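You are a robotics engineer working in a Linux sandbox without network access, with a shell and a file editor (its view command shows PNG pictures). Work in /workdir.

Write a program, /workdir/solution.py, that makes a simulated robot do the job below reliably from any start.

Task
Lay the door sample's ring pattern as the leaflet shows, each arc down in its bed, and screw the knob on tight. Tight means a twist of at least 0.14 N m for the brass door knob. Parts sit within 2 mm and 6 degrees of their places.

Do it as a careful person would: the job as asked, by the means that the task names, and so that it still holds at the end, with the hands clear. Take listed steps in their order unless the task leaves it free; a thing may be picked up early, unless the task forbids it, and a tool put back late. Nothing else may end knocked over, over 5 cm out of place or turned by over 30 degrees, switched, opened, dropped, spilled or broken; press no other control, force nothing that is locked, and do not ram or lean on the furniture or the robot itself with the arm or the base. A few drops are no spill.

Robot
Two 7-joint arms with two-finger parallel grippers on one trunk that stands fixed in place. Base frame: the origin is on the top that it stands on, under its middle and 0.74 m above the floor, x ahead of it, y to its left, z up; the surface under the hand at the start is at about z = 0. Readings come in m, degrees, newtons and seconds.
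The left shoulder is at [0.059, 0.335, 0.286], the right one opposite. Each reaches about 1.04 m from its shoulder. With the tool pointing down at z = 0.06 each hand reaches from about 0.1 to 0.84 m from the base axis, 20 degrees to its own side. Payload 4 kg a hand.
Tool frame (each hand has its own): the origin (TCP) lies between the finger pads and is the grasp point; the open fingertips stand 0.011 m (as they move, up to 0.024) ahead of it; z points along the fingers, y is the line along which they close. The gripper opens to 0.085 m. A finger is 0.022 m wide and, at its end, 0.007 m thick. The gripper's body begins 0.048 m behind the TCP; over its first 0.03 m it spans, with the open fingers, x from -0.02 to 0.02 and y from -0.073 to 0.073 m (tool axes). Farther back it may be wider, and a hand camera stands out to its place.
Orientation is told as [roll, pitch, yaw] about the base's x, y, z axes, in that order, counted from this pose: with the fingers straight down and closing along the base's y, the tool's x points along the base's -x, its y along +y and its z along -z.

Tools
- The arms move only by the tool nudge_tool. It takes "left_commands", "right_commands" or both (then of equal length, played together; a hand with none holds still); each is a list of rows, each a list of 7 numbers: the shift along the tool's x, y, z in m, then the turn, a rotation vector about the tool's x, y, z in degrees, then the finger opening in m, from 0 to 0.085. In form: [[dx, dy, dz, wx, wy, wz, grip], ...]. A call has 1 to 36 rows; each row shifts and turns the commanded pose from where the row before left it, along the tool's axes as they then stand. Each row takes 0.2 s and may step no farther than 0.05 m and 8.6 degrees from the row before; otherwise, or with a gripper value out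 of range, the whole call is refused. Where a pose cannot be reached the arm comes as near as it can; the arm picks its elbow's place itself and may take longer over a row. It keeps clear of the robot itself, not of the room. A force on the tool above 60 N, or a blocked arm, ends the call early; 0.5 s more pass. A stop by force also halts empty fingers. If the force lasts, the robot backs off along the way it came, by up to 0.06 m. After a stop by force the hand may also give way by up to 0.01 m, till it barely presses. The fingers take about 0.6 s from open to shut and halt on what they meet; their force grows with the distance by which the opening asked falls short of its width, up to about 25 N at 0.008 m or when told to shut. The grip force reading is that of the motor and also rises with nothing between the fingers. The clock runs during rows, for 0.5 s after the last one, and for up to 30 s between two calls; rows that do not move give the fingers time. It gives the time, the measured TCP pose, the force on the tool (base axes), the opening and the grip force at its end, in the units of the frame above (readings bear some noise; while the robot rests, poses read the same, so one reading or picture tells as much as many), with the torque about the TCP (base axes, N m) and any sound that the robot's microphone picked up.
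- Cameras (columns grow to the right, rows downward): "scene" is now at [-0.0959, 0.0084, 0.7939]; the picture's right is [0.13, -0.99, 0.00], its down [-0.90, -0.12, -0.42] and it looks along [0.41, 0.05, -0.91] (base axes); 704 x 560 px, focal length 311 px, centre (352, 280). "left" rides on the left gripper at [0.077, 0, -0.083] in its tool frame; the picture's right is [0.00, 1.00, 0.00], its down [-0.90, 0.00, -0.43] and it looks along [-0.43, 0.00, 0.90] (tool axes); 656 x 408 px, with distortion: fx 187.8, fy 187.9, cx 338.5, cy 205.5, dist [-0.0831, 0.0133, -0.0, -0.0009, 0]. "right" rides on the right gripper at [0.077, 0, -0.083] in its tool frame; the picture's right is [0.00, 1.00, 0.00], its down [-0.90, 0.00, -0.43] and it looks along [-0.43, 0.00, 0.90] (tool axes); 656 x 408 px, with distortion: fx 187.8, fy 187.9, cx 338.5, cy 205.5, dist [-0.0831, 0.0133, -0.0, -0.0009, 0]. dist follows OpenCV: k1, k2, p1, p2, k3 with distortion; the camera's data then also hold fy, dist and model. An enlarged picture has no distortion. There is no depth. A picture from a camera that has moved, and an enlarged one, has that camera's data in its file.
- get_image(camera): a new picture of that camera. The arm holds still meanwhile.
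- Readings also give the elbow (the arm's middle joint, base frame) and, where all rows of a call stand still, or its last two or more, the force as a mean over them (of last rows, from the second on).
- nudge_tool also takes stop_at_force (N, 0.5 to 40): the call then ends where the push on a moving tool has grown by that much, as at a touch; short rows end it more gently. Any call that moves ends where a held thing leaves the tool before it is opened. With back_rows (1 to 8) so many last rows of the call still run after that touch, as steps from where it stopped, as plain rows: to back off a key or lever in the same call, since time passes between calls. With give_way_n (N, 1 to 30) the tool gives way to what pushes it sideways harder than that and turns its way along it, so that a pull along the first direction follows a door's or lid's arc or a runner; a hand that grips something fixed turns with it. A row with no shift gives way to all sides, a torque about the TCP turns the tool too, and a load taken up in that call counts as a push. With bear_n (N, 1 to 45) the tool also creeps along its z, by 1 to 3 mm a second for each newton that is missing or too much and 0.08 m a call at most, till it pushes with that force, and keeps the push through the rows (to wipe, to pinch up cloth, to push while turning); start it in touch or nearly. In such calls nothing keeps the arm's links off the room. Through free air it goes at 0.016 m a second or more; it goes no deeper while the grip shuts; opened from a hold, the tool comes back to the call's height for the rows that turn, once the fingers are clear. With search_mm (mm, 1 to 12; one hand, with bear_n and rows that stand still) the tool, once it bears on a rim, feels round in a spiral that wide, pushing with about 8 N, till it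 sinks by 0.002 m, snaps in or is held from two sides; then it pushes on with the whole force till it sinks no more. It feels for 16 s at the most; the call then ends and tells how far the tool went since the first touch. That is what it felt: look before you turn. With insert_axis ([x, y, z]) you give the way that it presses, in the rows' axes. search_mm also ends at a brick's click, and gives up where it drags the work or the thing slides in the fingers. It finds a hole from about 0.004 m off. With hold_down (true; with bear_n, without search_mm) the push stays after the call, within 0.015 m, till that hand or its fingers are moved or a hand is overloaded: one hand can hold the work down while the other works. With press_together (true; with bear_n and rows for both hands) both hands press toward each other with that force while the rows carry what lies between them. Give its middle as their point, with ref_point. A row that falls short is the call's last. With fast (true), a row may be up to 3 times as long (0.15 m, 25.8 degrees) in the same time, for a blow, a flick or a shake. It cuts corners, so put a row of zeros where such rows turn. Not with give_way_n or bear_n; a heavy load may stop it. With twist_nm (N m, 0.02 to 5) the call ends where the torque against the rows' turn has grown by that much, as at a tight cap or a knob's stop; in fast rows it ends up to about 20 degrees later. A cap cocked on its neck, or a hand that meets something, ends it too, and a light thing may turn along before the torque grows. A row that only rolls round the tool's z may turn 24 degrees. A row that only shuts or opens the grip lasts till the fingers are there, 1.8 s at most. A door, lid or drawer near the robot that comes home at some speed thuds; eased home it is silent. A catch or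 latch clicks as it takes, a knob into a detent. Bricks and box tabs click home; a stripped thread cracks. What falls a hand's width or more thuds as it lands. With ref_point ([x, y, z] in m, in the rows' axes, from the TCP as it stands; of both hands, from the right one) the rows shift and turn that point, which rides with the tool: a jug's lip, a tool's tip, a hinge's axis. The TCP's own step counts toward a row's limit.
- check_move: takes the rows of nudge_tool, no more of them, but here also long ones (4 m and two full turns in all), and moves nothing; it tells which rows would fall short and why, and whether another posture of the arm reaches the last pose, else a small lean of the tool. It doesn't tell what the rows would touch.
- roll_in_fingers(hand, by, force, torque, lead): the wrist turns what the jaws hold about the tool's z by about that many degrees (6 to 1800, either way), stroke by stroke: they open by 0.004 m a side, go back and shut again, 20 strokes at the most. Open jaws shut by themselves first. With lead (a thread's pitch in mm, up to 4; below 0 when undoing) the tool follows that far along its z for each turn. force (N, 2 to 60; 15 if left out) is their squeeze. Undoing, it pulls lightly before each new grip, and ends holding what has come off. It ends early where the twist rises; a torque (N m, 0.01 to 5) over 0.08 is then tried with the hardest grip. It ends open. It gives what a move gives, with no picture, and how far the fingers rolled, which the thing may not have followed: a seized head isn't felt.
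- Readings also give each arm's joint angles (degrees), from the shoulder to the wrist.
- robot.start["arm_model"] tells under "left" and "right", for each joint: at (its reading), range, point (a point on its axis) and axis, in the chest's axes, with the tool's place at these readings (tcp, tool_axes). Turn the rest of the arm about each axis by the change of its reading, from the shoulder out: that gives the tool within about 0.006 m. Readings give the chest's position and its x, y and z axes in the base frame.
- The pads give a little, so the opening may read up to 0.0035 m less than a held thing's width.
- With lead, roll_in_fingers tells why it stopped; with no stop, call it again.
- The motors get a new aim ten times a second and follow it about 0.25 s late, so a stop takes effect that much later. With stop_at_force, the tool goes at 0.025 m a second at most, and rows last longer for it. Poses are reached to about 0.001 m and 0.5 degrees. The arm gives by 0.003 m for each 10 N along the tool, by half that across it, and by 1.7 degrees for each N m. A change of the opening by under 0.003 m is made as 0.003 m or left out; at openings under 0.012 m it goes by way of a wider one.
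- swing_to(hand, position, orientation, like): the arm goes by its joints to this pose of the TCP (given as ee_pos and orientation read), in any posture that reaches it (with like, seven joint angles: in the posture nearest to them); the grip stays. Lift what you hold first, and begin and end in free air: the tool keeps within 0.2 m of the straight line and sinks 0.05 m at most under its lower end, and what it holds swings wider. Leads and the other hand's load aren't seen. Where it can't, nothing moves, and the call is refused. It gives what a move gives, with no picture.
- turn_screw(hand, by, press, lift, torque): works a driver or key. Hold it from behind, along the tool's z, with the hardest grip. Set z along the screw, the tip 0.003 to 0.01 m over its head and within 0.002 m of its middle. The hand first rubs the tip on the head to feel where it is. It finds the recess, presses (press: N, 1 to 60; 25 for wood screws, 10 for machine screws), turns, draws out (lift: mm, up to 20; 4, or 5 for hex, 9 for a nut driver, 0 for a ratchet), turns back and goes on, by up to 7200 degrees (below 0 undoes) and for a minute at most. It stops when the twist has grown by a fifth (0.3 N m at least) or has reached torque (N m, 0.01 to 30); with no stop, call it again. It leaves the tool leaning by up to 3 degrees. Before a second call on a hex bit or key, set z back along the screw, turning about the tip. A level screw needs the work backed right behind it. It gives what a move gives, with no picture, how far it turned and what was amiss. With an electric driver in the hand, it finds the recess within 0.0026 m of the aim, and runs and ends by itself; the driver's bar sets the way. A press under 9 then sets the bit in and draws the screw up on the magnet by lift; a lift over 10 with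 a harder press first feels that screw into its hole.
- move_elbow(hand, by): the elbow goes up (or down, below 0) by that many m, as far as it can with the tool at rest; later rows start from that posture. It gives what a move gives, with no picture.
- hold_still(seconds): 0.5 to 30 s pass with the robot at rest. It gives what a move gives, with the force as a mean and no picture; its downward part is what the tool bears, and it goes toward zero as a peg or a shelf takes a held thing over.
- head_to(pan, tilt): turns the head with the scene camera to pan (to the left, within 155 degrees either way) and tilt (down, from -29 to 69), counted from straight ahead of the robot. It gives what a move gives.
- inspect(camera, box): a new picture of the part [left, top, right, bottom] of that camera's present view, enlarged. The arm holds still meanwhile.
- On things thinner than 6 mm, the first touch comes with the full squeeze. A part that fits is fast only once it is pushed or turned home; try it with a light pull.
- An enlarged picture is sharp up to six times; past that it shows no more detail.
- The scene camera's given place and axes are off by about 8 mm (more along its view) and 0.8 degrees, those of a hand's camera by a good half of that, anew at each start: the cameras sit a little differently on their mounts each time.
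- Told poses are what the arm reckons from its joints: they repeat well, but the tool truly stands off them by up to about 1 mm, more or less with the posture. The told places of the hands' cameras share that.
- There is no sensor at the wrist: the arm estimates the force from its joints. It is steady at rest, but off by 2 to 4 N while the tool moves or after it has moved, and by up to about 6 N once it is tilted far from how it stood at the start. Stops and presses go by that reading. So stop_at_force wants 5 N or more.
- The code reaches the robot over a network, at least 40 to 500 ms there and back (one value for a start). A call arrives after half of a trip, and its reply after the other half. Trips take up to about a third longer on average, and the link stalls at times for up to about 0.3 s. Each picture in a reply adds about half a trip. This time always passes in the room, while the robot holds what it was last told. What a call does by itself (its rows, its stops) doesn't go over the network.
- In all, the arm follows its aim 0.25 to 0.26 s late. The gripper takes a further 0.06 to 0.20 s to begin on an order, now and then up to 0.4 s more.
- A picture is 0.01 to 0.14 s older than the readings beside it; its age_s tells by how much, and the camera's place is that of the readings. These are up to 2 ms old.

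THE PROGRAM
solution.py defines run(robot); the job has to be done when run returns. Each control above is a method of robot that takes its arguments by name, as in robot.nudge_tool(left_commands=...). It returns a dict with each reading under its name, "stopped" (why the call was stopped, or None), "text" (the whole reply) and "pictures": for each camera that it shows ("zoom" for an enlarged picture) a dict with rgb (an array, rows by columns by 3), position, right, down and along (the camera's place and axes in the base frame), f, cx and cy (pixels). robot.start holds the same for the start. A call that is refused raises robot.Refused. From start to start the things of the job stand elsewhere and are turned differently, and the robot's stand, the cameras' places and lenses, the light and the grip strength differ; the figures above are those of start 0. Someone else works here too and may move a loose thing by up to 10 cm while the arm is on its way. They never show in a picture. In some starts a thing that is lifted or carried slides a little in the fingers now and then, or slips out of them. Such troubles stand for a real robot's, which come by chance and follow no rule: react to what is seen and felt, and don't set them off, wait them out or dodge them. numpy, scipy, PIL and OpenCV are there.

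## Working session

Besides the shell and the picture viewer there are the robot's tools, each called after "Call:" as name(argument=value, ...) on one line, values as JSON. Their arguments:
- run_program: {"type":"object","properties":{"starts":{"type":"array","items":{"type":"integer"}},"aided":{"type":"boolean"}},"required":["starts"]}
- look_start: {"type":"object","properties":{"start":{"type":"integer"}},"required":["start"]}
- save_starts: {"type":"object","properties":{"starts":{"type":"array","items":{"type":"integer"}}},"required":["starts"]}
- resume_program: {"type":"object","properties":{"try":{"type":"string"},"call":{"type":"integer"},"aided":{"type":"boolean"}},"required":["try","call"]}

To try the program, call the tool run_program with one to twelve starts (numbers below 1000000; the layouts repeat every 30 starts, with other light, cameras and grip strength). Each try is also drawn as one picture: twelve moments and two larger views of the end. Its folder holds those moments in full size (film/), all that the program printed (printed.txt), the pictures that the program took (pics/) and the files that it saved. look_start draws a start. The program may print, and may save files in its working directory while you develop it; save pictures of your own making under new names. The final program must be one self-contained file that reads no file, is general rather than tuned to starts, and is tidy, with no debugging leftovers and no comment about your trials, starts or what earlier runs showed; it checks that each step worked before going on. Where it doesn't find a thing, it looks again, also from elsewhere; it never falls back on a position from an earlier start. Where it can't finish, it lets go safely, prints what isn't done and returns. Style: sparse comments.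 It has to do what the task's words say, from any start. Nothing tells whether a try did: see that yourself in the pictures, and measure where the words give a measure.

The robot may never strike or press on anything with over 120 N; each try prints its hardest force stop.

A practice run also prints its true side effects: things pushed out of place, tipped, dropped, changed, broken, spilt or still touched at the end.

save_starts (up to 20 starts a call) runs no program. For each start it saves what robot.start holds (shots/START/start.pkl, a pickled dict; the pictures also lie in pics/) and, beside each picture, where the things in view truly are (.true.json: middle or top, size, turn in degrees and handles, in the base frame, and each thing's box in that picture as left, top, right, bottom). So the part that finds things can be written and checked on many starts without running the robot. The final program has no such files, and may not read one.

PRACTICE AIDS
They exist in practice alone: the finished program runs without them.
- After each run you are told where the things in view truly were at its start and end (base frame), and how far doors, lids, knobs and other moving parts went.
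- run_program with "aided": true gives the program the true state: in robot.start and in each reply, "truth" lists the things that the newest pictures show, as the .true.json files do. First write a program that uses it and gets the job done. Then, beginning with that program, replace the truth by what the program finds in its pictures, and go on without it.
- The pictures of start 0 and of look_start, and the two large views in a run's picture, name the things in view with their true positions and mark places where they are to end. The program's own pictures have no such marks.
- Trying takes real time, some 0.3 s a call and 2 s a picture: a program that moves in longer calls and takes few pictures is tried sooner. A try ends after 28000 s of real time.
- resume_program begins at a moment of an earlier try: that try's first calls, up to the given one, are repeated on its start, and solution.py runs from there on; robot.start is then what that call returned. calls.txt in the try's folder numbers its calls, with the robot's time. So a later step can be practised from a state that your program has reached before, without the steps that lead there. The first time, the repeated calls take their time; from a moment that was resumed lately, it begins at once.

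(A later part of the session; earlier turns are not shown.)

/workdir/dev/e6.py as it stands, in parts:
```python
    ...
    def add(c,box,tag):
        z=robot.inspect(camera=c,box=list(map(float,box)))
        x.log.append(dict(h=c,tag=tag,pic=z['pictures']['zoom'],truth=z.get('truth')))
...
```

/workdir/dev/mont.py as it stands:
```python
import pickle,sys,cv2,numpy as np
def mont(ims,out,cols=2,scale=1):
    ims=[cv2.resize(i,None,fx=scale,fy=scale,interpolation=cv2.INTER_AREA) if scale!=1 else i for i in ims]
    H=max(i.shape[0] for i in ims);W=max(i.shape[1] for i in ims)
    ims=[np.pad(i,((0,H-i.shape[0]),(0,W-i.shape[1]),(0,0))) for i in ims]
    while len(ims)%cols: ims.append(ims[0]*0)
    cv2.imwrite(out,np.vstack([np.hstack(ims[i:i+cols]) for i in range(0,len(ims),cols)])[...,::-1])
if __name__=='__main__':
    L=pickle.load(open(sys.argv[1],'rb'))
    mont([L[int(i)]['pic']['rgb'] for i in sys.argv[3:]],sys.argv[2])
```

View /workdir/v/a.png

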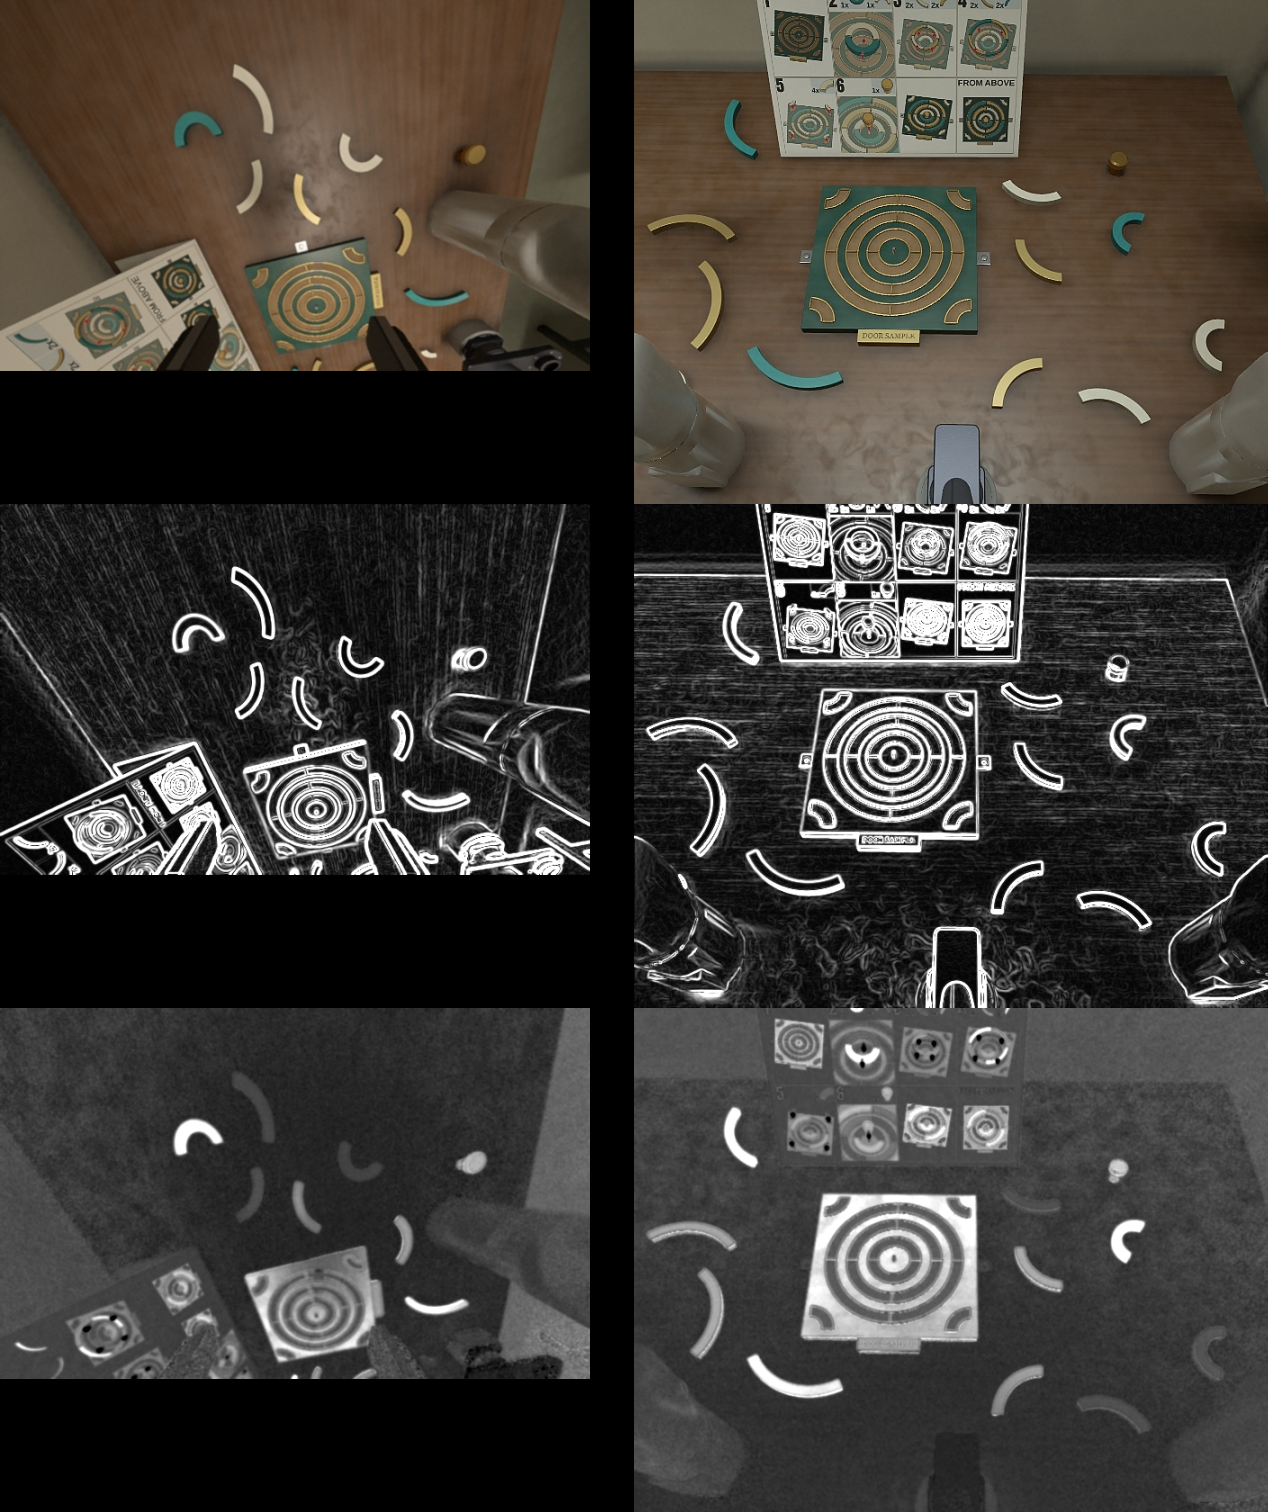

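```bash
mkdir -p /workdir/src && cd /workdir/src && cat > a_geom.py <<'E'
"""Lay the door sample's arcs in their beds in the leaflet's order, then screw the knob on."""
import itertools
from dataclasses import dataclass

import cv2
import numpy as np
from scipy.ndimage import map_coordinates
from scipy.optimize import least_squares
from scipy.spatial.transform import Rotation

DEG = np.pi / 180
HANDS = ("left", "right")
DOWN = np.diag([-1.0, 1.0, -1.0, 1.0])

# A part's frame lies on its top face; an arc's at mid length, with x towards its convex side.
ARCS = {"inner": (0.0335, 90), "middle": (0.0665, 45), "outer": (0.0995, 45), "corner": (0.0295, 45)}
ARC_WIDTH, ARC_HEIGHT, END_GAP = 0.015, 0.014, 0.00175
KNOB_PROFILE = ((0.0, 0.013), (0.003, 0.016), (0.013, 0.016), (0.018, 0.0085), (0.031, 0.0085), (0.033, 0.011), (0.037, 0.011))
KNOB_HEIGHT, KNOB_WIDTH = 0.037, 0.032

# The door's frame lies on the table under the stud, with x away from the name plate.
DOOR_HALF, DOOR_TOP, WALL_TOP, WALL_OFFSET, CORNER_CENTRE = 0.125, 0.016, 0.021, 0.00925, 0.12
LEAFLET_HALF, LEAFLET_TOP, LEAFLET_LEAN, LEAFLET_DEPTH = 0.21, 0.265, 0.5, 0.2

# The leaflet's steps: the kind of arc, and each bed's bearing from the stud with its colour.
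STEPS = (
    ("inner", {180: "teal", 0: "cream"}),
    ("middle", {45: "gold", -45: "cream", -135: "gold", 135: "cream"}),
    ("outer", {45: "teal", -45: "gold", -135: "teal", 135: "gold"}),
    ("corner", {45: "cream", -45: "cream", -135: "cream", 135: "cream"}),
)


def frame(position=(0, 0, 0), turn=(0, 0, 0)):
    matrix = np.eye(4)
    matrix[:3, :3] = Rotation.from_rotvec(turn).as_matrix()
    matrix[:3, 3] = position
    return matrix


def flat(x=0.0, y=0.0, z=0.0, yaw=0.0):
    return frame((x, y, z), (0, 0, yaw))


def between(start, end):
    """Shift and rotation vector that lead from one frame to another, in the first one's axes."""
    step = np.linalg.inv(start) @ end
    return np.r_[step[:3, 3], Rotation.from_matrix(step[:3, :3]).as_rotvec()]


def apply(matrix, points):
    return np.asarray(points) @ matrix[:3, :3].T + matrix[:3, 3]


def local(matrix, points):
    return (np.asarray(points) - matrix[:3, 3]) @ matrix[:3, :3]


def yaw_of(matrix):
    return np.arctan2(matrix[1, 0], matrix[0, 0])


def tilt_of(matrix):
    return np.arccos(min(1.0, abs(matrix[2, 2])))


def spokes(angles):
    return np.stack([np.cos(angles), np.sin(angles), np.zeros_like(angles)], -1)


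def arc_line(kind, offset, count, trim=END_GAP):
    """Points along an arc, offset from its centre line, and their radial directions."""
    radius, half = ARCS[kind]
    reach = half * DEG - np.arcsin(trim / (radius + offset))
    radial = spokes(np.linspace(-reach, reach, count))
    return radial * (radius + offset) - (radius, 0, 0), radial


def arc_edges(kind, half_width=ARC_WIDTH / 2, gap=END_GAP, clear=0.0015):
    """Points round an arc and their outward normals."""
    radius, half = ARCS[kind]
    points, normals = [], []
    for side in (-1, 1):
        line, radial = arc_line(kind, side * half_width, 40, gap + clear)
        along, across = spokes(side * DEG * np.array([half, half + 90.0]))
        end = (radius + np.linspace(-1, 1, 12)[:, None] * (half_width - clear)) * along - gap * across - (radius, 0, 0)
        points += [line, end]
        normals += [side * radial, np.tile(across, (12, 1))]
    return np.vstack(points), np.vstack(normals)


@dataclass(eq=False)
class Part:
    kind: str
    colour: str
    pose: np.ndarray
    score: float = 1.0

    @property
    def place(self):
        return self.pose[:3, 3]

    @property
    def height(self):
        return KNOB_HEIGHT if self.kind == "knob" else ARC_HEIGHT

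    @property
    def name(self):
        return "brass knob" if self.kind == "knob" else f"{self.colour} {self.kind} arc"

    def at(self, pose):
        return Part(self.kind, self.colour, pose, self.score)

    def slices(self):
        """Convex pieces of the part's body, as points in the base frame."""
        if self.kind == "knob":
            circle = spokes(np.linspace(0, 2 * np.pi, 24, endpoint=False))
            ribs = [circle * radius - (0, 0, depth) for depth, radius in KNOB_PROFILE]
        else:
            sides = [arc_line(self.kind, side * ARC_WIDTH / 2, 13)[0] for side in (-1, 1)]
            ribs = np.stack(sides + [side - (0, 0, ARC_HEIGHT) for side in sides], 1)
        return [apply(self.pose, np.vstack(pair)) for pair in zip(ribs[:-1], ribs[1:])]

    def points(self):
        return np.vstack(self.slices())


def beds():
    """Every arc as it lies in its bed, in the door's frame, grouped by the leaflet's steps."""
    steps = []
    for kind, colours in STEPS:
        radius = ARCS[kind][0]
        seat = flat(radius, 0, DOOR_TOP + ARC_HEIGHT)
        if kind == "corner":
            seat = flat(CORNER_CENTRE * np.sqrt(2), yaw=np.pi) @ seat
        steps.append([Part(kind, colour, flat(yaw=bearing * DEG) @ seat) for bearing, colour in colours.items()])
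    return steps


def door_walls():
    """Points along the tops of the beds' walls and their normals, in the door's frame."""
    points, normals = [], []
    for bed in itertools.chain(*beds()):
        line, normal = arc_edges(bed.kind, WALL_OFFSET, 0.0, 0.004)
        points.append(apply(bed.pose, line[::2] + (0, 0, WALL_TOP - bed.place[2])))
        normals.append(normal[::2] @ bed.pose[:3, :3].T)
    return np.vstack(points), np.vstack(normals)


def knob_edges():
    """The rims of the knob's top and of its head, with their outward normals."""
    circle = spokes(np.linspace(0, 2 * np.pi, 48, endpoint=False))
    return np.vstack([circle * radius - (0, 0, depth) for depth, radius in KNOB_PROFILE[:2]]), np.vstack([circle, circle])


WALLS = door_walls()

E
cat > b_vision.py <<'E'

class View:
    """A picture without distortion; mount corrects the camera's told place."""

    def __init__(self, camera, picture, mount):
        self.camera, self.mount = camera, mount
        self.told = camera_frame(picture)
        self.focal = picture["f"]
        self.centre = np.array([picture["cx"], picture["cy"]]) - 0.5
        self.log = np.log(cv2.GaussianBlur(np.asarray(picture["rgb"], np.float32), (0, 0), 0.8) + 12)
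        red, green, blue = np.moveaxis(self.log, 2, 0)
        self.warm, self.green, self.light = red - blue, 2 * green - red - blue, (red + green) / 2
        self.hidden = np.zeros(self.warm.shape, np.uint8)

    @property
    def pose(self):
        return self.told @ self.mount

    def project(self, points):
        rays = local(self.pose, points)
        return rays[..., :2] / np.maximum(rays[..., 2:], 1e-3) * self.focal + self.centre

    def ground(self, pixels, height):
        pose = self.pose
        rays = np.c_[(pixels - self.centre) / self.focal, np.ones(len(pixels))] @ pose[:3, :3].T
        return pose[:3, 3] + rays * (height - pose[2, 3]) / np.minimum(rays[:, 2:], -1e-3)

    def sample(self, image, points):
        pixels = self.project(points)
        where = [pixels[..., 1], pixels[..., 0]]
        if image.ndim == 2:
            return map_coordinates(image, where, order=1, cval=np.nan, output=float)
        return np.stack([map_coordinates(image[..., c], where, order=1, cval=np.nan) for c in range(3)], -1)

    def silhouette(self, pieces, grow=0):
        mask = np.zeros_like(self.hidden)
        for piece in pieces:
            hull = cv2.convexHull(np.clip(self.project(piece) * 8, -1e5, 1e5).round().astype(np.int32))
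            cv2.fillConvexPoly(mask, hull, 1, shift=3)
        return cv2.dilate(mask, np.ones((2 * grow + 1,) * 2, np.uint8))

    def pixel_size(self, point):
        return local(self.pose, point)[2] / self.focal


def camera_frame(picture):
    axes = np.array([picture["right"], picture["down"], picture["along"]]).T
    return frame(picture["position"], Rotation.from_matrix(axes).as_rotvec())


def find_edges(view, points, normals, span, style):
    """Search along each normal; gives the pixels found, their normals and which of them count.

    style is "first" (the innermost edge), "strongest" or "wall" (the middle of a bright band).
    """
    size = view.pixel_size(points.mean(0))
    step = 0.4 * size
    flank = max(2, round(0.0011 / step)) if style == "wall" else 0
    half = int(max(span, 1.5 * size) / step) + flank + 1
    lines = points[:, None] + np.arange(-half, half + 1)[None, :, None] * step * normals[:, None]
    pixels = view.project(lines)
    tangent = view.project(points + step * np.cross(normals, np.linalg.svd(normals[::3])[2][2])) - pixels[:, half]
    across = tangent[:, ::-1] * (1, -1) / np.maximum(np.linalg.norm(tangent, axis=1, keepdims=True), 1e-9)
    pitch = np.maximum(np.abs(((pixels[:, half + 1] - pixels[:, half]) * across).sum(1)), 0.05)[:, None]
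    if style == "wall":
        slope = np.gradient(view.sample(view.light, lines), axis=1) / pitch
        strength = np.pad((slope[:, :-2 * flank] - slope[:, 2 * flank:]) / 2, ((0, 0), (flank, flank)), "edge")
    else:
        strength = np.sqrt((np.gradient(view.sample(view.log, lines), axis=1) ** 2).mean(2)) / pitch
    seen = np.isfinite(strength).all(1) & (np.nan_to_num(view.sample(view.hidden, lines), nan=1).max(1) == 0)
    strength = np.nan_to_num(strength)
    before, middle, after = strength[:, :-2], strength[:, 1:-1], strength[:, 2:]
    floor = np.maximum(0.025, 0.3 * strength.max(1, keepdims=True))
    peaks = (middle > before) & (middle >= after) & (middle > floor)
    index = (peaks if style == "first" else peaks * middle).argmax(1)
    rows = np.arange(len(points))
    low, top, high = before[rows, index], middle[rows, index], after[rows, index]
    part = np.clip((high - low) / np.maximum(4 * top - 2 * low - 2 * high, 1e-9), -0.5, 0.5)[:, None]
    found = pixels[rows, index + 1] + part * (pixels[rows, index + 2] - pixels[rows, index]) / 2
    return found, across, seen & peaks.any(1), seen


def fit(view, guess, edges, spread, spans, style, prior=None):
    """Move a frame until its model edges lie on the picture's; spread is how far it may go, axis by axis.

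    Gives the frame, the share of the visible edge points that it explains, and their number.
    """
    points, normals = edges
    prior = guess if prior is None else prior
    pose, spread = guess, np.asarray(spread, float)
    for span in spans:
        size = view.pixel_size(pose[:3, 3])
        found, across, good, seen = find_edges(view, apply(pose, points), normals @ pose[:3, :3].T, span, style)
        if good.sum() < 12:
            return pose, 0.0, 0
        width = max(0.7, span / size / 4)
        for _ in range(4):
            here = view.project(apply(pose, points))
            miss = ((found - here) * across).sum(1)
            moved = [view.project(apply(pose @ frame(d[:3], d[3:]), points)) for d in np.eye(6) * 1e-5]
            slopes = np.stack([((m - here) * across).sum(1) / 1e-5 for m in moved], 1)
            weight = good / (1 + (miss / width) ** 2) ** 2 / 2.0
            change = np.linalg.solve((slopes.T * weight) @ slopes + np.diag(spread ** -2),
                                     (slopes.T * weight) @ miss - between(prior, pose) / spread ** 2)
            pose = pose @ frame(change[:3], change[3:])
    fits = good & (np.abs(miss) < max(1.0, 0.0005 / size))
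    return pose, fits.sum() / seen.sum(), int(fits.sum())


ON_TABLE = (0.02, 0.02, 1e-4, 1e-4, 1e-4, 0.5)
ANYHOW = (0.02, 0.02, 0.02, 0.3, 0.3, 0.5)


def arc_colour(view, kind, pose):
    line = apply(pose, arc_line(kind, 0, 25, 0.005)[0])
    line = line[view.sample(view.hidden, line) == 0]
    if len(line) < 3:
        return None
    warm, green = np.median(view.sample(view.warm, line)), np.median(view.sample(view.green, line))
    return warm, green


def arc_guesses(view, top):
    """Smooth patches of the picture that have about the shape of an arc's top face at this height."""
    slope = np.sqrt((cv2.Sobel(view.log, -1, 1, 0) ** 2 + cv2.Sobel(view.log, -1, 0, 1) ** 2).mean(2)) / 8
    models = {kind: arc_line(kind, 0, 60)[0] for kind in ARCS}
    for limit in (0.03, 0.05, 0.085):
        count, labels, stats, _ = cv2.connectedComponentsWithStats((slope < limit).astype(np.uint8), connectivity=4)
        for label in np.flatnonzero((stats[:, 4] > 15) & (stats[:, 4] < 30000)):
            left, upper, width, height, area = stats[label]
            pixels = np.argwhere(labels[upper:upper + height, left:left + width] == label)[::1 + area // 600, ::-1]
            patch = view.ground(pixels + (left, upper), top)[:, :2]
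            middle = patch.mean(0)
            variances, axes = np.linalg.eigh(np.cov(patch.T))
            across, along = ((patch - middle) @ axes).T
            outward = axes[:, 0] * (-1 if (across * along ** 2).mean() > 0 else 1)
            for kind, line in models.items():
                if not 0.7 < np.sqrt(variances[1]) / line[:, 1].std() < 1.3:
                    continue
                pose = flat(*middle, top, np.arctan2(outward[1], outward[0])) @ frame(-line.mean(0))
                radius = ARCS[kind][0]
                offset = np.linalg.norm(local(pose, np.c_[patch, np.full(len(patch), top)]) + (radius, 0, 0), axis=1) - radius
                if np.sqrt((offset ** 2).mean()) < 0.0058:
                    yield kind, pose


def find_arcs(view, wanted, top=ARC_HEIGHT, spread=ON_TABLE):
    """Arcs in a picture, at places for which wanted(point) holds."""
    found = []
    for kind, guess in arc_guesses(view, top):
        if not wanted(guess[:3, 3]) or any(p.score > 0.85 and np.linalg.norm(p.place - guess[:3, 3]) < 0.012 for p in found):
            continue
        pose, share, count = fit(view, guess, arc_edges(kind), spread, (0.006, 0.004, 0.002), "first")
        if share > 0.6 and count > 55:
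            found.append(Part(kind, arc_colour(view, kind, pose), pose, share))
    return distinct(found)


def distinct(parts):
    kept = []
    for part in sorted(parts, key=lambda p: -p.score):
        if all(np.linalg.norm((part.place - other.place)[:2]) > 0.015 for other in kept):
            kept.append(part)
    return kept


def find_knobs(view, wanted):
    """Brass blobs with the outline of a standing knob."""
    base = np.median(view.green)
    brass = cv2.morphologyEx(((view.green > base + 0.15) & (view.warm > 0.15)).astype(np.uint8), cv2.MORPH_OPEN, np.ones((3, 3)))
    count, labels, stats, middles = cv2.connectedComponentsWithStats(brass)
    found = []
    for label in range(1, count):
        place = view.ground(middles[label:label + 1], 0.024)[0]
        if not wanted(place) or not 0.0004 < stats[label, 4] * view.pixel_size(place) ** 2 < 0.003:
            continue
        knob = Part("knob", "brass", flat(*place[:2], KNOB_HEIGHT))
        shape = view.silhouette(knob.slices()) > 0
        if not shape.any():
            continue
        knob.pose[:2, 3] += (place - view.ground(np.argwhere(shape)[:, ::-1].mean(0)[None], 0.024)[0])[:2]
        shape, blob = view.silhouette(knob.slices()) > 0, labels == label
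        knob.score = (shape & blob).sum() / (shape | blob).sum()
        if knob.score > 0.6:
            found.append(knob)
    return found

E
cd ../dev; cat > lib.py <<'E'
import glob,pickle,json,numpy as np,cv2,time
from mont import mont
def load(*names):
    g={'__name__':'sol'};import types,sys
    m=types.ModuleType('sol');sys.modules['sol']=m
    for n in names or sorted(glob.glob('/workdir/src/[a-e]_*.py')):
        exec(compile(open(n).read(),n,'exec'),m.__dict__)
    return m
def truth(s):
    T={}
    for c in ['scene','left','right']:
        for t in json.load(open(f'/workdir/shots/{s%30}/pics/000_{c}.true.json'))['things']: T[(t['name'],tuple(t['centre']))]=t
    return list(T.values())
def draw(S,v,rgb,parts,scale=1):
    im=cv2.resize(rgb,None,fx=scale,fy=scale,interpolation=cv2.INTER_CUBIC)
    for p in parts:
        e=S.knob_edges() if p.kind=='knob' else S.arc_edges(p.kind)
        for u in v.project(S.apply(p.pose,e[0])): cv2.circle(im,tuple((((u+.5)*scale-.5)*16).astype(int)),10,(255,0,0),-1,cv2.LINE_AA,4)
    return im
E
cat > t2.py <<'E'
from lib import *
S=load();rows=[]
for run in sorted(glob.glob('../runs/00[89]_start*')):
    s=int(run.split('start')[1]);T=truth(s);seen=set();out=[];t0=time.time()
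    for l in pickle.load(open(run+'/log.pkl','rb')):
        v=S.View(l['h'],l['pic'],np.eye(4));w=lambda p:-.05<p[0]<.75 and abs(p[1])<.8
        for p in S.find_arcs(v,w)+S.find_knobs(v,w):
            c=p.place[:2] if p.kind=='knob' else S.apply(p.pose,[(S.arc_edges(p.kind,clear=0)[0][:,0].min()+.0075)/2,0,0])[:2]
            d=[np.linalg.norm(c-t['centre'][:2]) for t in T];i=int(np.argmin(d))
            if d[i]<.03 and p.kind in T[i]['name']: seen.add(i);rows.append((T[i]['name'],d[i],p.score,p.colour,l['h']))
            else: out.append((l['h'],p.kind,c.round(2).tolist(),round(p.score,2)))
    print(s,round(time.time()-t0,1),'missing',[(t['name'],t['centre']) for i,t in enumerate(T) if i not in seen and 'leaf' not in t['name']],'false',len(out),[o for o in out if abs(o[2][1]-[t for t in T if 'leaf' in t['name']][0]['centre'][1])>.16 or not .17<o[2][0]<.5 or o[1]=='knob'])
for n in ('teal','gold','cream','brass'):
    r=[x for x in rows if x[0].startswith(n)]
    print(n,len(r),'d',np.percentile([x[1] for x in r],[50,100]).round(4),'score',np.percentile([x[2] for x in r],[0,10,50]).round(2), '' if n=='brass' else np.percentile([x[3] for x in r],[0,50,100],axis=0).T.round(2).tolist())
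E
python3 t2.py
```

```text
32 2.2 missing [] false 105 [('left', 'corner', [0.1, 0.07], np.float64(0.76)), ('left', 'corner', [0.52, 0.48], np.float64(0.66)), ('left', 'corner', [0.25, 0.44], np.float64(0.66)), ('left', 'corner', [0.1, 0.3], np.float64(0.62)), ('right', 'corner', [0.64, -0.06], np.float64(0.86)), ('right', 'corner', [0.59, -0.03], np.float64(0.83)), ('right', 'corner', [0.1, -0.34], np.float64(0.82)), ('right', 'corner', [0.61, -0.36], np.float64(0.82)), ('right', 'corner', [0.57, -0.12], np.float64(0.8)), ('right', 'corner', [0.66, -0.3], np.float64(0.75)), ('right', 'corner', [0.58, -0.17], np.float64(0.74)), ('right', 'corner', [-0.03, 0.08], np.float64(0.73)), ('right', 'corner', [0.36, -0.45], np.float64(0.72)), ('right', 'corner', [0.6, -0.12], np.float64(0.72)), ('right', 'corner', [0.7, -0.2], np.float64(0.71)), ('right', 'corner', [0.14, -0.04], np.float64(0.62)), ('scene', 'corner', [0.59, 0.65], np.float64(0.75)), ('scene', 'corner', [0.64, 0.49], np.float64(0.66)), ('scene', 'corner', [0.69, 0.77], np.float64(0.64)), ('scene', 'corner', [0.57, 0.47], np.float64(0.62)), ('scene', 'corner', [0.64, -0.02], np.float64(0.62)), ('scene', 'corner', [0.69, 0.71], np.float64(0.62)), ('scene', 'corner', [0.61, -0.05], np.float64(0.62)), ('scene', 'corner', [0.67, -0.23], np.float64(0.88)), ('scene', 'corner', [0.62, -0.38], np.float64(0.8)), ('scene', 'corner', [0.55, -0.55], np.float64(0.74)), ('scene', 'corner', [0.66, -0.3], np.float64(0.71)), ('scene', 'corner', [0.56, 0.0], np.float64(0.69)), ('scene', 'corner', [0.65, -0.18], np.float64(0.68)), ('scene', 'corner', [0.63, -0.03], np.float64(0.68)), ('scene', 'corner', [0.6, -0.63], np.float64(0.67)), ('scene', 'corner', [0.68, -0.18], np.float64(0.67)), ('scene', 'corner', [0.43, -0.46], np.float64(0.66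)), ('scene', 'corner', [0.61, -0.11], np.float64(0.66)), ('scene', 'corner', [0.71, -0.74], np.float64(0.65)), ('scene', 'corner', [0.63, -0.07], np.float64(0.63)), ('scene', 'corner', [0.72, -0.44], np.float64(0.62)), ('scene', 'middle', [0.68, -0.12], np.float64(0.62)), ('scene', 'corner', [0.56, -0.55], np.float64(0.86)), ('scene', 'corner', [0.64, -0.03], np.float64(0.84)), ('scene', 'corner', [0.59, -0.11], np.float64(0.79)), ('scene', 'corner', [0.6, -0.38], np.float64(0.73)), ('scene', 'corner', [0.61, -0.27], np.float64(0.72)), ('scene', 'corner', [0.55, -0.54], np.float64(0.69)), ('scene', 'corner', [0.64, -0.3], np.float64(0.69)), ('scene', 'corner', [0.58, 0.46], np.float64(0.66)), ('scene', 'corner', [0.61, -0.04], np.float64(0.65)), ('scene', 'corner', [0.61, -0.18], np.float64(0.64)), ('scene', 'corner', [0.72, -0.21], np.float64(0.62)), ('scene', 'corner', [0.62, -0.08], np.float64(0.62)), ('scene', 'inner', [0.57, -0.16], np.float64(0.62)), ('scene', 'corner', [0.56, -0.1], np.float64(0.62))]
35 2.1 missing [] false 107 [('left', 'corner', [0.63, 0.1], np.float64(0.86)), ('left', 'corner', [0.66, 0.07], np.float64(0.8)), ('left', 'corner', [0.58, 0.2], np.float64(0.79)), ('left', 'corner', [-0.02, -0.01], np.float64(0.79)), ('left', 'middle', [0.58, 0.13], np.float64(0.75)), ('left', 'corner', [0.06, 0.02], np.float64(0.72)), ('left', 'corner', [0.16, 0.06], np.float64(0.71)), ('left', 'middle', [0.63, 0.16], np.float64(0.67)), ('left', 'middle', [0.59, 0.26], np.float64(0.66)), ('left', 'corner', [0.13, 0.06], np.float64(0.64)), ('left', 'corner', [0.6, 0.15], np.float64(0.61)), ('left', 'knob', [0.54, 0.74], np.float64(0.65)), ('right', 'corner', [0.54, -0.75], np.float64(0.62)), ('scene', 'corner', [0.63, 0.04], np.float64(0.88)), ('scene', 'corner',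 [0.58, 0.14], np.float64(0.87)), ('scene', 'corner', [0.67, 0.67], np.float64(0.82)), ('scene', 'corner', [0.7, 0.75], np.float64(0.8)), ('scene', 'corner', [0.68, 0.09], np.float64(0.77)), ('scene', 'corner', [0.63, 0.27], np.float64(0.75)), ('scene', 'corner', [0.6, -0.01], np.float64(0.72)), ('scene', 'corner', [0.67, 0.14], np.float64(0.71)), ('scene', 'corner', [0.68, 0.75], np.float64(0.69)), ('scene', 'corner', [0.67, 0.03], np.float64(0.69)), ('scene', 'corner', [0.62, -0.07], np.float64(0.69)), ('scene', 'corner', [0.5, 0.76], np.float64(0.68)), ('scene', 'corner', [0.66, 0.3], np.float64(0.67)), ('scene', 'middle', [0.64, 0.14], np.float64(0.65)), ('scene', 'corner', [0.61, 0.2], np.float64(0.65)), ('scene', 'corner', [0.59, 0.26], np.float64(0.64)), ('scene', 'inner', [0.6, 0.18], np.float64(0.64)), ('scene', 'corner', [0.72, 0.68], np.float64(0.63)), ('scene', 'corner', [0.62, 0.14], np.float64(0.63)), ('scene', 'corner', [0.65, 0.32], np.float64(0.62)), ('scene', 'corner', [0.58, 0.21], np.float64(0.62)), ('scene', 'corner', [0.63, 0.24], np.float64(0.61)), ('scene', 'corner', [0.69, -0.77], np.float64(0.77)), ('scene', 'corner', [0.75, -0.4], np.float64(0.74)), ('scene', 'corner', [0.64, -0.02], np.float64(0.74)), ('scene', 'corner', [0.58, -0.02], np.float64(0.7)), ('scene', 'corner', [0.6, 0.04], np.float64(0.67)), ('scene', 'corner', [0.64, 0.01], np.float64(0.65)), ('scene', 'corner', [0.74, -0.03], np.float64(0.64)), ('scene', 'corner', [0.59, -0.06], np.float64(0.64)), ('scene', 'corner', [0.67, -0.77], np.float64(0.63)), ('scene', 'corner', [0.6, -0.07], np.float64(0.74)), ('scene', 'corner', [0.54, -0.03], np.float64(0.72)), ('scene', 'corner', [0.59, 0.2], np.float64(0.71)), ('scene', 'corner', [0.57, 0.13], np.float64(0.7)), ('scene', 'inner', [0.67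, -0.04], np.float64(0.7)), ('scene', 'corner', [0.66, -0.02], np.float64(0.7)), ('scene', 'middle', [0.63, -0.08], np.float64(0.67)), ('scene', 'corner', [0.65, 0.01], np.float64(0.65)), ('scene', 'middle', [0.63, 0.13], np.float64(0.62)), ('scene', 'corner', [0.72, 0.12], np.float64(0.62)), ('scene', 'middle', [0.63, 0.24], np.float64(0.61))]
36 2.3 missing [] false 136 [('left', 'corner', [0.57, 0.05], np.float64(0.82)), ('left', 'middle', [0.29, 0.16], np.float64(0.71)), ('left', 'corner', [0.0, -0.05], np.float64(0.69)), ('left', 'corner', [0.49, 0.63], np.float64(0.61)), ('right', 'corner', [0.57, -0.05], np.float64(0.85)), ('right', 'corner', [0.01, 0.11], np.float64(0.83)), ('right', 'corner', [-0.01, 0.02], np.float64(0.77)), ('right', 'corner', [0.55, -0.12], np.float64(0.72)), ('right', 'corner', [0.72, -0.2], np.float64(0.67)), ('right', 'corner', [0.62, -0.08], np.float64(0.65)), ('scene', 'corner', [0.63, 0.64], np.float64(0.79)), ('scene', 'corner', [0.61, 0.57], np.float64(0.78)), ('scene', 'middle', [0.7, 0.01], np.float64(0.75)), ('scene', 'corner', [0.55, 0.09], np.float64(0.74)), ('scene', 'corner', [0.68, -0.05], np.float64(0.73)), ('scene', 'corner', [0.73, 0.1], np.float64(0.71)), ('scene', 'corner', [0.54, -0.09], np.float64(0.7)), ('scene', 'corner', [0.69, 0.71], np.float64(0.69)), ('scene', 'corner', [0.72, 0.77], np.float64(0.69)), ('scene', 'middle', [0.55, 0.59], np.float64(0.66)), ('scene', 'corner', [0.54, 0.07], np.float64(0.65)), ('scene', 'corner', [0.69, 0.68], np.float64(0.63)), ('scene', 'corner', [0.68, 0.73], np.float64(0.62)), ('scene', 'corner', [0.75, 0.12], np.float64(0.62)), ('scene', 'corner', [0.59, 0.1], np.float64(0.62)), ('scene', 'corner', [0.59, 0.02], np.float64(0.62)), ('scene', 'corner', [0.75, -0.03], np.float64(0.93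)), ('scene', 'corner', [0.6, -0.67], np.float64(0.83)), ('scene', 'corner', [0.62, -0.67], np.float64(0.77)), ('scene', 'corner', [0.75, -0.14], np.float64(0.77)), ('scene', 'corner', [0.59, -0.09], np.float64(0.75)), ('scene', 'middle', [0.71, 0.03], np.float64(0.73)), ('scene', 'corner', [0.7, -0.73], np.float64(0.72)), ('scene', 'corner', [0.64, -0.7], np.float64(0.72)), ('scene', 'corner', [0.53, 0.09], np.float64(0.71)), ('scene', 'corner', [0.57, -0.16], np.float64(0.7)), ('scene', 'corner', [0.58, -0.05], np.float64(0.7)), ('scene', 'middle', [0.72, 0.02], np.float64(0.68)), ('scene', 'corner', [0.54, -0.15], np.float64(0.68)), ('scene', 'corner', [0.72, -0.2], np.float64(0.67)), ('scene', 'corner', [0.67, -0.24], np.float64(0.67)), ('scene', 'corner', [0.55, 0.08], np.float64(0.67)), ('scene', 'corner', [0.55, -0.07], np.float64(0.64)), ('scene', 'corner', [0.57, -0.2], np.float64(0.64)), ('scene', 'corner', [0.57, 0.02], np.float64(0.62)), ('scene', 'corner', [0.68, -0.12], np.float64(0.62)), ('scene', 'corner', [0.52, -0.23], np.float64(0.61)), ('scene', 'corner', [0.74, -0.04], np.float64(0.92)), ('scene', 'corner', [0.75, -0.0], np.float64(0.88)), ('scene', 'corner', [0.73, -0.3], np.float64(0.87)), ('scene', 'corner', [0.73, -0.12], np.float64(0.83)), ('scene', 'middle', [0.7, 0.02], np.float64(0.81)), ('scene', 'corner', [0.55, 0.09], np.float64(0.78)), ('scene', 'corner', [0.7, -0.46], np.float64(0.74)), ('scene', 'middle', [0.72, 0.01], np.float64(0.73)), ('scene', 'corner', [0.53, 0.08], np.float64(0.71)), ('scene', 'corner', [0.73, 0.11], np.float64(0.71)), ('scene', 'corner', [0.59, -0.1], np.float64(0.71)), ('scene', 'corner', [0.6, 0.11], np.float64(0.7)), ('scene', 'corner', [0.71, -0.21], np.float64(0.69)), ('scene', 'corner', [0.71, -0.16], np.float64(0.69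)), ('scene', 'corner', [0.56, 0.06], np.float64(0.68)), ('scene', 'inner', [0.75, -0.02], np.float64(0.66)), ('scene', 'corner', [0.52, -0.23], np.float64(0.66)), ('scene', 'corner', [0.57, -0.26], np.float64(0.65)), ('scene', 'corner', [0.57, -0.17], np.float64(0.64)), ('scene', 'corner', [0.68, -0.13], np.float64(0.64)), ('scene', 'corner', [0.66, -0.25], np.float64(0.63))]
43 2.4 missing [] false 114 [('left', 'corner', [-0.0, -0.12], np.float64(0.88)), ('left', 'corner', [0.65, 0.06], np.float64(0.87)), ('left', 'corner', [0.07, -0.08], np.float64(0.85)), ('left', 'corner', [-0.0, -0.03], np.float64(0.78)), ('left', 'corner', [0.58, 0.18], np.float64(0.77)), ('left', 'corner', [0.17, 0.07], np.float64(0.75)), ('left', 'corner', [0.66, 0.08], np.float64(0.73)), ('left', 'corner', [0.5, 0.65], np.float64(0.68)), ('left', 'corner', [0.57, 0.15], np.float64(0.67)), ('right', 'corner', [0.61, -0.06], np.float64(0.85)), ('right', 'middle', [0.63, -0.09], np.float64(0.84)), ('right', 'corner', [0.62, -0.07], np.float64(0.73)), ('right', 'corner', [0.64, -0.06], np.float64(0.71)), ('right', 'corner', [-0.04, -0.01], np.float64(0.7)), ('right', 'corner', [-0.05, 0.04], np.float64(0.62)), ('scene', 'corner', [0.66, 0.05], np.float64(0.83)), ('scene', 'corner', [0.67, 0.66], np.float64(0.77)), ('scene', 'corner', [0.62, 0.64], np.float64(0.77)), ('scene', 'corner', [0.67, -0.01], np.float64(0.76)), ('scene', 'corner', [0.64, 0.11], np.float64(0.73)), ('scene', 'corner', [0.55, 0.11], np.float64(0.7)), ('scene', 'corner', [0.65, 0.12], np.float64(0.7)), ('scene', 'corner', [0.71, 0.75], np.float64(0.69)), ('scene', 'corner', [0.71, 0.7], np.float64(0.67)), ('scene', 'corner', [0.48, 0.67], np.float64(0.66)), ('scene', 'corner', [0.73, 0.15], np.float64(0.66)), ('scene', 'middle',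 [0.58, 0.18], np.float64(0.65)), ('scene', 'corner', [0.63, 0.15], np.float64(0.62)), ('scene', 'corner', [0.65, 0.03], np.float64(0.62)), ('scene', 'corner', [0.56, 0.67], np.float64(0.62)), ('scene', 'inner', [0.64, 0.15], np.float64(0.62)), ('scene', 'corner', [0.55, 0.05], np.float64(0.61)), ('scene', 'corner', [0.59, 0.08], np.float64(0.86)), ('scene', 'corner', [0.64, 0.06], np.float64(0.84)), ('scene', 'corner', [0.67, -0.15], np.float64(0.84)), ('scene', 'corner', [0.67, 0.01], np.float64(0.77)), ('scene', 'corner', [0.61, -0.14], np.float64(0.74)), ('scene', 'corner', [0.59, -0.64], np.float64(0.7)), ('scene', 'corner', [0.66, -0.06], np.float64(0.66)), ('scene', 'corner', [0.61, -0.15], np.float64(0.8)), ('scene', 'corner', [0.67, 0.05], np.float64(0.74)), ('scene', 'corner', [0.63, 0.03], np.float64(0.74)), ('scene', 'corner', [0.65, -0.06], np.float64(0.74)), ('scene', 'corner', [0.56, 0.04], np.float64(0.71)), ('scene', 'corner', [0.66, -0.11], np.float64(0.66)), ('scene', 'corner', [0.63, 0.15], np.float64(0.65)), ('scene', 'middle', [0.62, -0.09], np.float64(0.65)), ('scene', 'corner', [0.65, 0.04], np.float64(0.64)), ('scene', 'corner', [0.65, 0.06], np.float64(0.64)), ('scene', 'corner', [0.68, 0.05], np.float64(0.62)), ('scene', 'corner', [0.61, 0.05], np.float64(0.62)), ('scene', 'corner', [0.64, 0.13], np.float64(0.62))]
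44 2.3 missing [] false 119 [('left', 'corner', [0.51, 0.44], np.float64(0.65)), ('left', 'corner', [0.69, 0.1], np.float64(0.61)), ('right', 'corner', [0.41, 0.01], np.float64(0.94)), ('right', 'corner', [0.67, -0.3], np.float64(0.83)), ('right', 'middle', [0.12, -0.14], np.float64(0.81)), ('right', 'corner', [0.64, -0.07], np.float64(0.81)), ('right', 'corner', [0.57, -0.13], np.float64(0.81)), ('right', 'corner', [0.62, -0.13], np.float64(0.75)), ('right', 'corner', [0.01, 0.06], np.float64(0.74)), ('right', 'corner', [0.63, -0.33], np.float64(0.74)), ('right', 'corner', [0.59, -0.17], np.float64(0.69)), ('right', 'corner', [-0.04, 0.05], np.float64(0.69)), ('right', 'corner', [0.61, -0.36], np.float64(0.67)), ('right', 'corner', [0.14, 0.04], np.float64(0.65)), ('right', 'corner', [0.6, -0.14], np.float64(0.62)), ('right', 'corner', [0.04, 0.02], np.float64(0.62)), ('scene', 'corner', [0.63, 0.63], np.float64(0.67)), ('scene', 'corner', [0.57, 0.5], np.float64(0.65)), ('scene', 'corner', [0.38, 0.5], np.float64(0.65)), ('scene', 'corner', [0.69, 0.68], np.float64(0.65)), ('scene', 'corner', [0.47, -0.61], np.float64(0.88)), ('scene', 'corner', [0.6, -0.67], np.float64(0.81)), ('scene', 'corner', [0.72, -0.74], np.float64(0.8)), ('scene', 'corner', [0.68, -0.79], np.float64(0.8)), ('scene', 'corner', [0.68, -0.43], np.float64(0.8)), ('scene', 'corner', [0.63, -0.68], np.float64(0.78)), ('scene', 'corner', [0.57, -0.13], np.float64(0.77)), ('scene', 'corner', [0.74, -0.11], np.float64(0.73)), ('scene', 'corner', [0.66, -0.33], np.float64(0.72)), ('scene', 'corner', [0.62, -0.4], np.float64(0.72)), ('scene', 'middle', [0.58, -0.19], np.float64(0.71)), ('scene', 'corner', [0.68, -0.21], np.float64(0.68)), ('scene', 'corner', [0.62, -0.2], np.float64(0.68)), ('scene', 'corner',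 [0.64, -0.11], np.float64(0.68)), ('scene', 'corner', [0.72, -0.8], np.float64(0.68)), ('scene', 'corner', [0.67, -0.36], np.float64(0.68)), ('scene', 'corner', [0.63, -0.31], np.float64(0.68)), ('scene', 'middle', [0.68, -0.15], np.float64(0.67)), ('scene', 'corner', [0.65, -0.17], np.float64(0.66)), ('scene', 'corner', [0.66, -0.21], np.float64(0.65)), ('scene', 'corner', [0.63, -0.1], np.float64(0.64)), ('scene', 'corner', [0.61, -0.14], np.float64(0.62)), ('scene', 'corner', [0.63, -0.06], np.float64(0.62)), ('scene', 'corner', [0.31, -0.46], np.float64(0.62)), ('scene', 'corner', [0.58, 0.47], np.float64(0.79)), ('scene', 'corner', [0.62, -0.41], np.float64(0.79)), ('scene', 'corner', [0.67, -0.34], np.float64(0.78)), ('scene', 'corner', [0.61, 0.44], np.float64(0.77)), ('scene', 'corner', [0.56, -0.22], np.float64(0.75)), ('scene', 'corner', [0.61, -0.14], np.float64(0.74)), ('scene', 'corner', [0.59, -0.14], np.float64(0.71)), ('scene', 'middle', [0.59, -0.19], np.float64(0.69)), ('scene', 'corner', [0.62, -0.2], np.float64(0.68)), ('scene', 'inner', [0.61, -0.37], np.float64(0.68)), ('scene', 'corner', [0.63, -0.11], np.float64(0.67)), ('scene', 'middle', [0.69, -0.16], np.float64(0.67)), ('scene', 'corner', [0.69, -0.43], np.float64(0.67)), ('scene', 'corner', [0.4, -0.49], np.float64(0.67)), ('scene', 'corner', [0.67, -0.22], np.float64(0.66)), ('scene', 'corner', [0.56, -0.11], np.float64(0.64)), ('scene', 'corner', [0.65, -0.03], np.float64(0.64)), ('scene', 'corner', [0.7, -0.22], np.float64(0.64)), ('scene', 'corner', [0.61, -0.17], np.float64(0.62)), ('scene', 'corner', [0.72, -0.11], np.float64(0.62))]
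45 2.0 missing [] false 103 [('left', 'corner', [0.67, 0.05], np.float64(0.92)), ('left', 'corner', [0.57, 0.13], np.float64(0.79)), ('left', 'corner', [0.59, 0.18], np.float64(0.77)), ('left', 'corner', [0.01, -0.05], np.float64(0.76)), ('left', 'corner', [-0.03, -0.09], np.float64(0.64)), ('left', 'corner', [0.67, 0.09], np.float64(0.63)), ('right', 'corner', [-0.0, 0.04], np.float64(0.88)), ('right', 'corner', [0.74, -0.58], np.float64(0.75)), ('right', 'corner', [0.7, -0.19], np.float64(0.75)), ('right', 'corner', [0.15, -0.04], np.float64(0.69)), ('right', 'corner', [0.63, -0.1], np.float64(0.62)), ('scene', 'corner', [0.67, 0.12], np.float64(0.8)), ('scene', 'corner', [0.61, -0.03], np.float64(0.77)), ('scene', 'corner', [0.41, 0.46], np.float64(0.77)), ('scene', 'corner', [0.66, 0.18], np.float64(0.76)), ('scene', 'corner', [0.68, 0.07], np.float64(0.74)), ('scene', 'corner', [0.58, 0.11], np.float64(0.72)), ('scene', 'corner', [0.15, 0.76], np.float64(0.7)), ('scene', 'corner', [0.73, 0.75], np.float64(0.69)), ('scene', 'corner', [0.6, 0.71], np.float64(0.68)), ('scene', 'corner', [0.73, 0.14], np.float64(0.65)), ('scene', 'corner', [0.67, -0.0], np.float64(0.65)), ('scene', 'corner', [0.57, 0.17], np.float64(0.65)), ('scene', 'corner', [0.65, 0.11], np.float64(0.62)), ('scene', 'corner', [0.73, 0.69], np.float64(0.61)), ('scene', 'middle', [0.64, 0.23], np.float64(0.61)), ('scene', 'corner', [0.59, -0.66], np.float64(0.88)), ('scene', 'corner', [0.59, -0.67], np.float64(0.79)), ('scene', 'corner', [0.67, -0.03], np.float64(0.77)), ('scene', 'corner', [0.66, -0.0], np.float64(0.68)), ('scene', 'corner', [0.61, -0.08], np.float64(0.65)), ('scene', 'corner', [0.7, -0.78], np.float64(0.62)), ('scene', 'corner', [0.58, 0.11], np.float64(0.82)), ('scene', 'corner', [0.67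, -0.04], np.float64(0.73)), ('scene', 'corner', [0.66, 0.01], np.float64(0.73)), ('scene', 'middle', [0.59, 0.24], np.float64(0.7)), ('scene', 'corner', [0.63, 0.22], np.float64(0.69)), ('scene', 'corner', [0.64, 0.29], np.float64(0.68)), ('scene', 'middle', [0.64, -0.1], np.float64(0.68)), ('scene', 'corner', [0.65, 0.18], np.float64(0.66)), ('scene', 'middle', [0.64, 0.12], np.float64(0.65)), ('scene', 'corner', [0.62, -0.1], np.float64(0.65)), ('scene', 'corner', [0.61, 0.12], np.float64(0.63)), ('scene', 'corner', [0.62, -0.08], np.float64(0.63)), ('scene', 'inner', [0.6, 0.16], np.float64(0.62)), ('scene', 'corner', [0.71, 0.14], np.float64(0.61)), ('scene', 'corner', [0.22, 0.35], np.float64(0.61))]
teal 56 d [0.0088 0.0267] score [0.7  0.88 1.  ] [[-0.78, -0.61, -0.1], [0.26, 0.77, 0.85]]
gold 72 d [0.0093 0.0229] score [0.88 0.93 1.  ] [[0.37, 0.54, 0.75], [0.21, 0.31, 0.36]]
cream 111 d [0.0081 0.0251] score [0.62 0.89 1.  ] [[0.04, 0.18, 0.41], [0.03, 0.09, 0.15]]
brass 11 d [0.0101 0.0163] score [0.67 0.68 0.76] 
```

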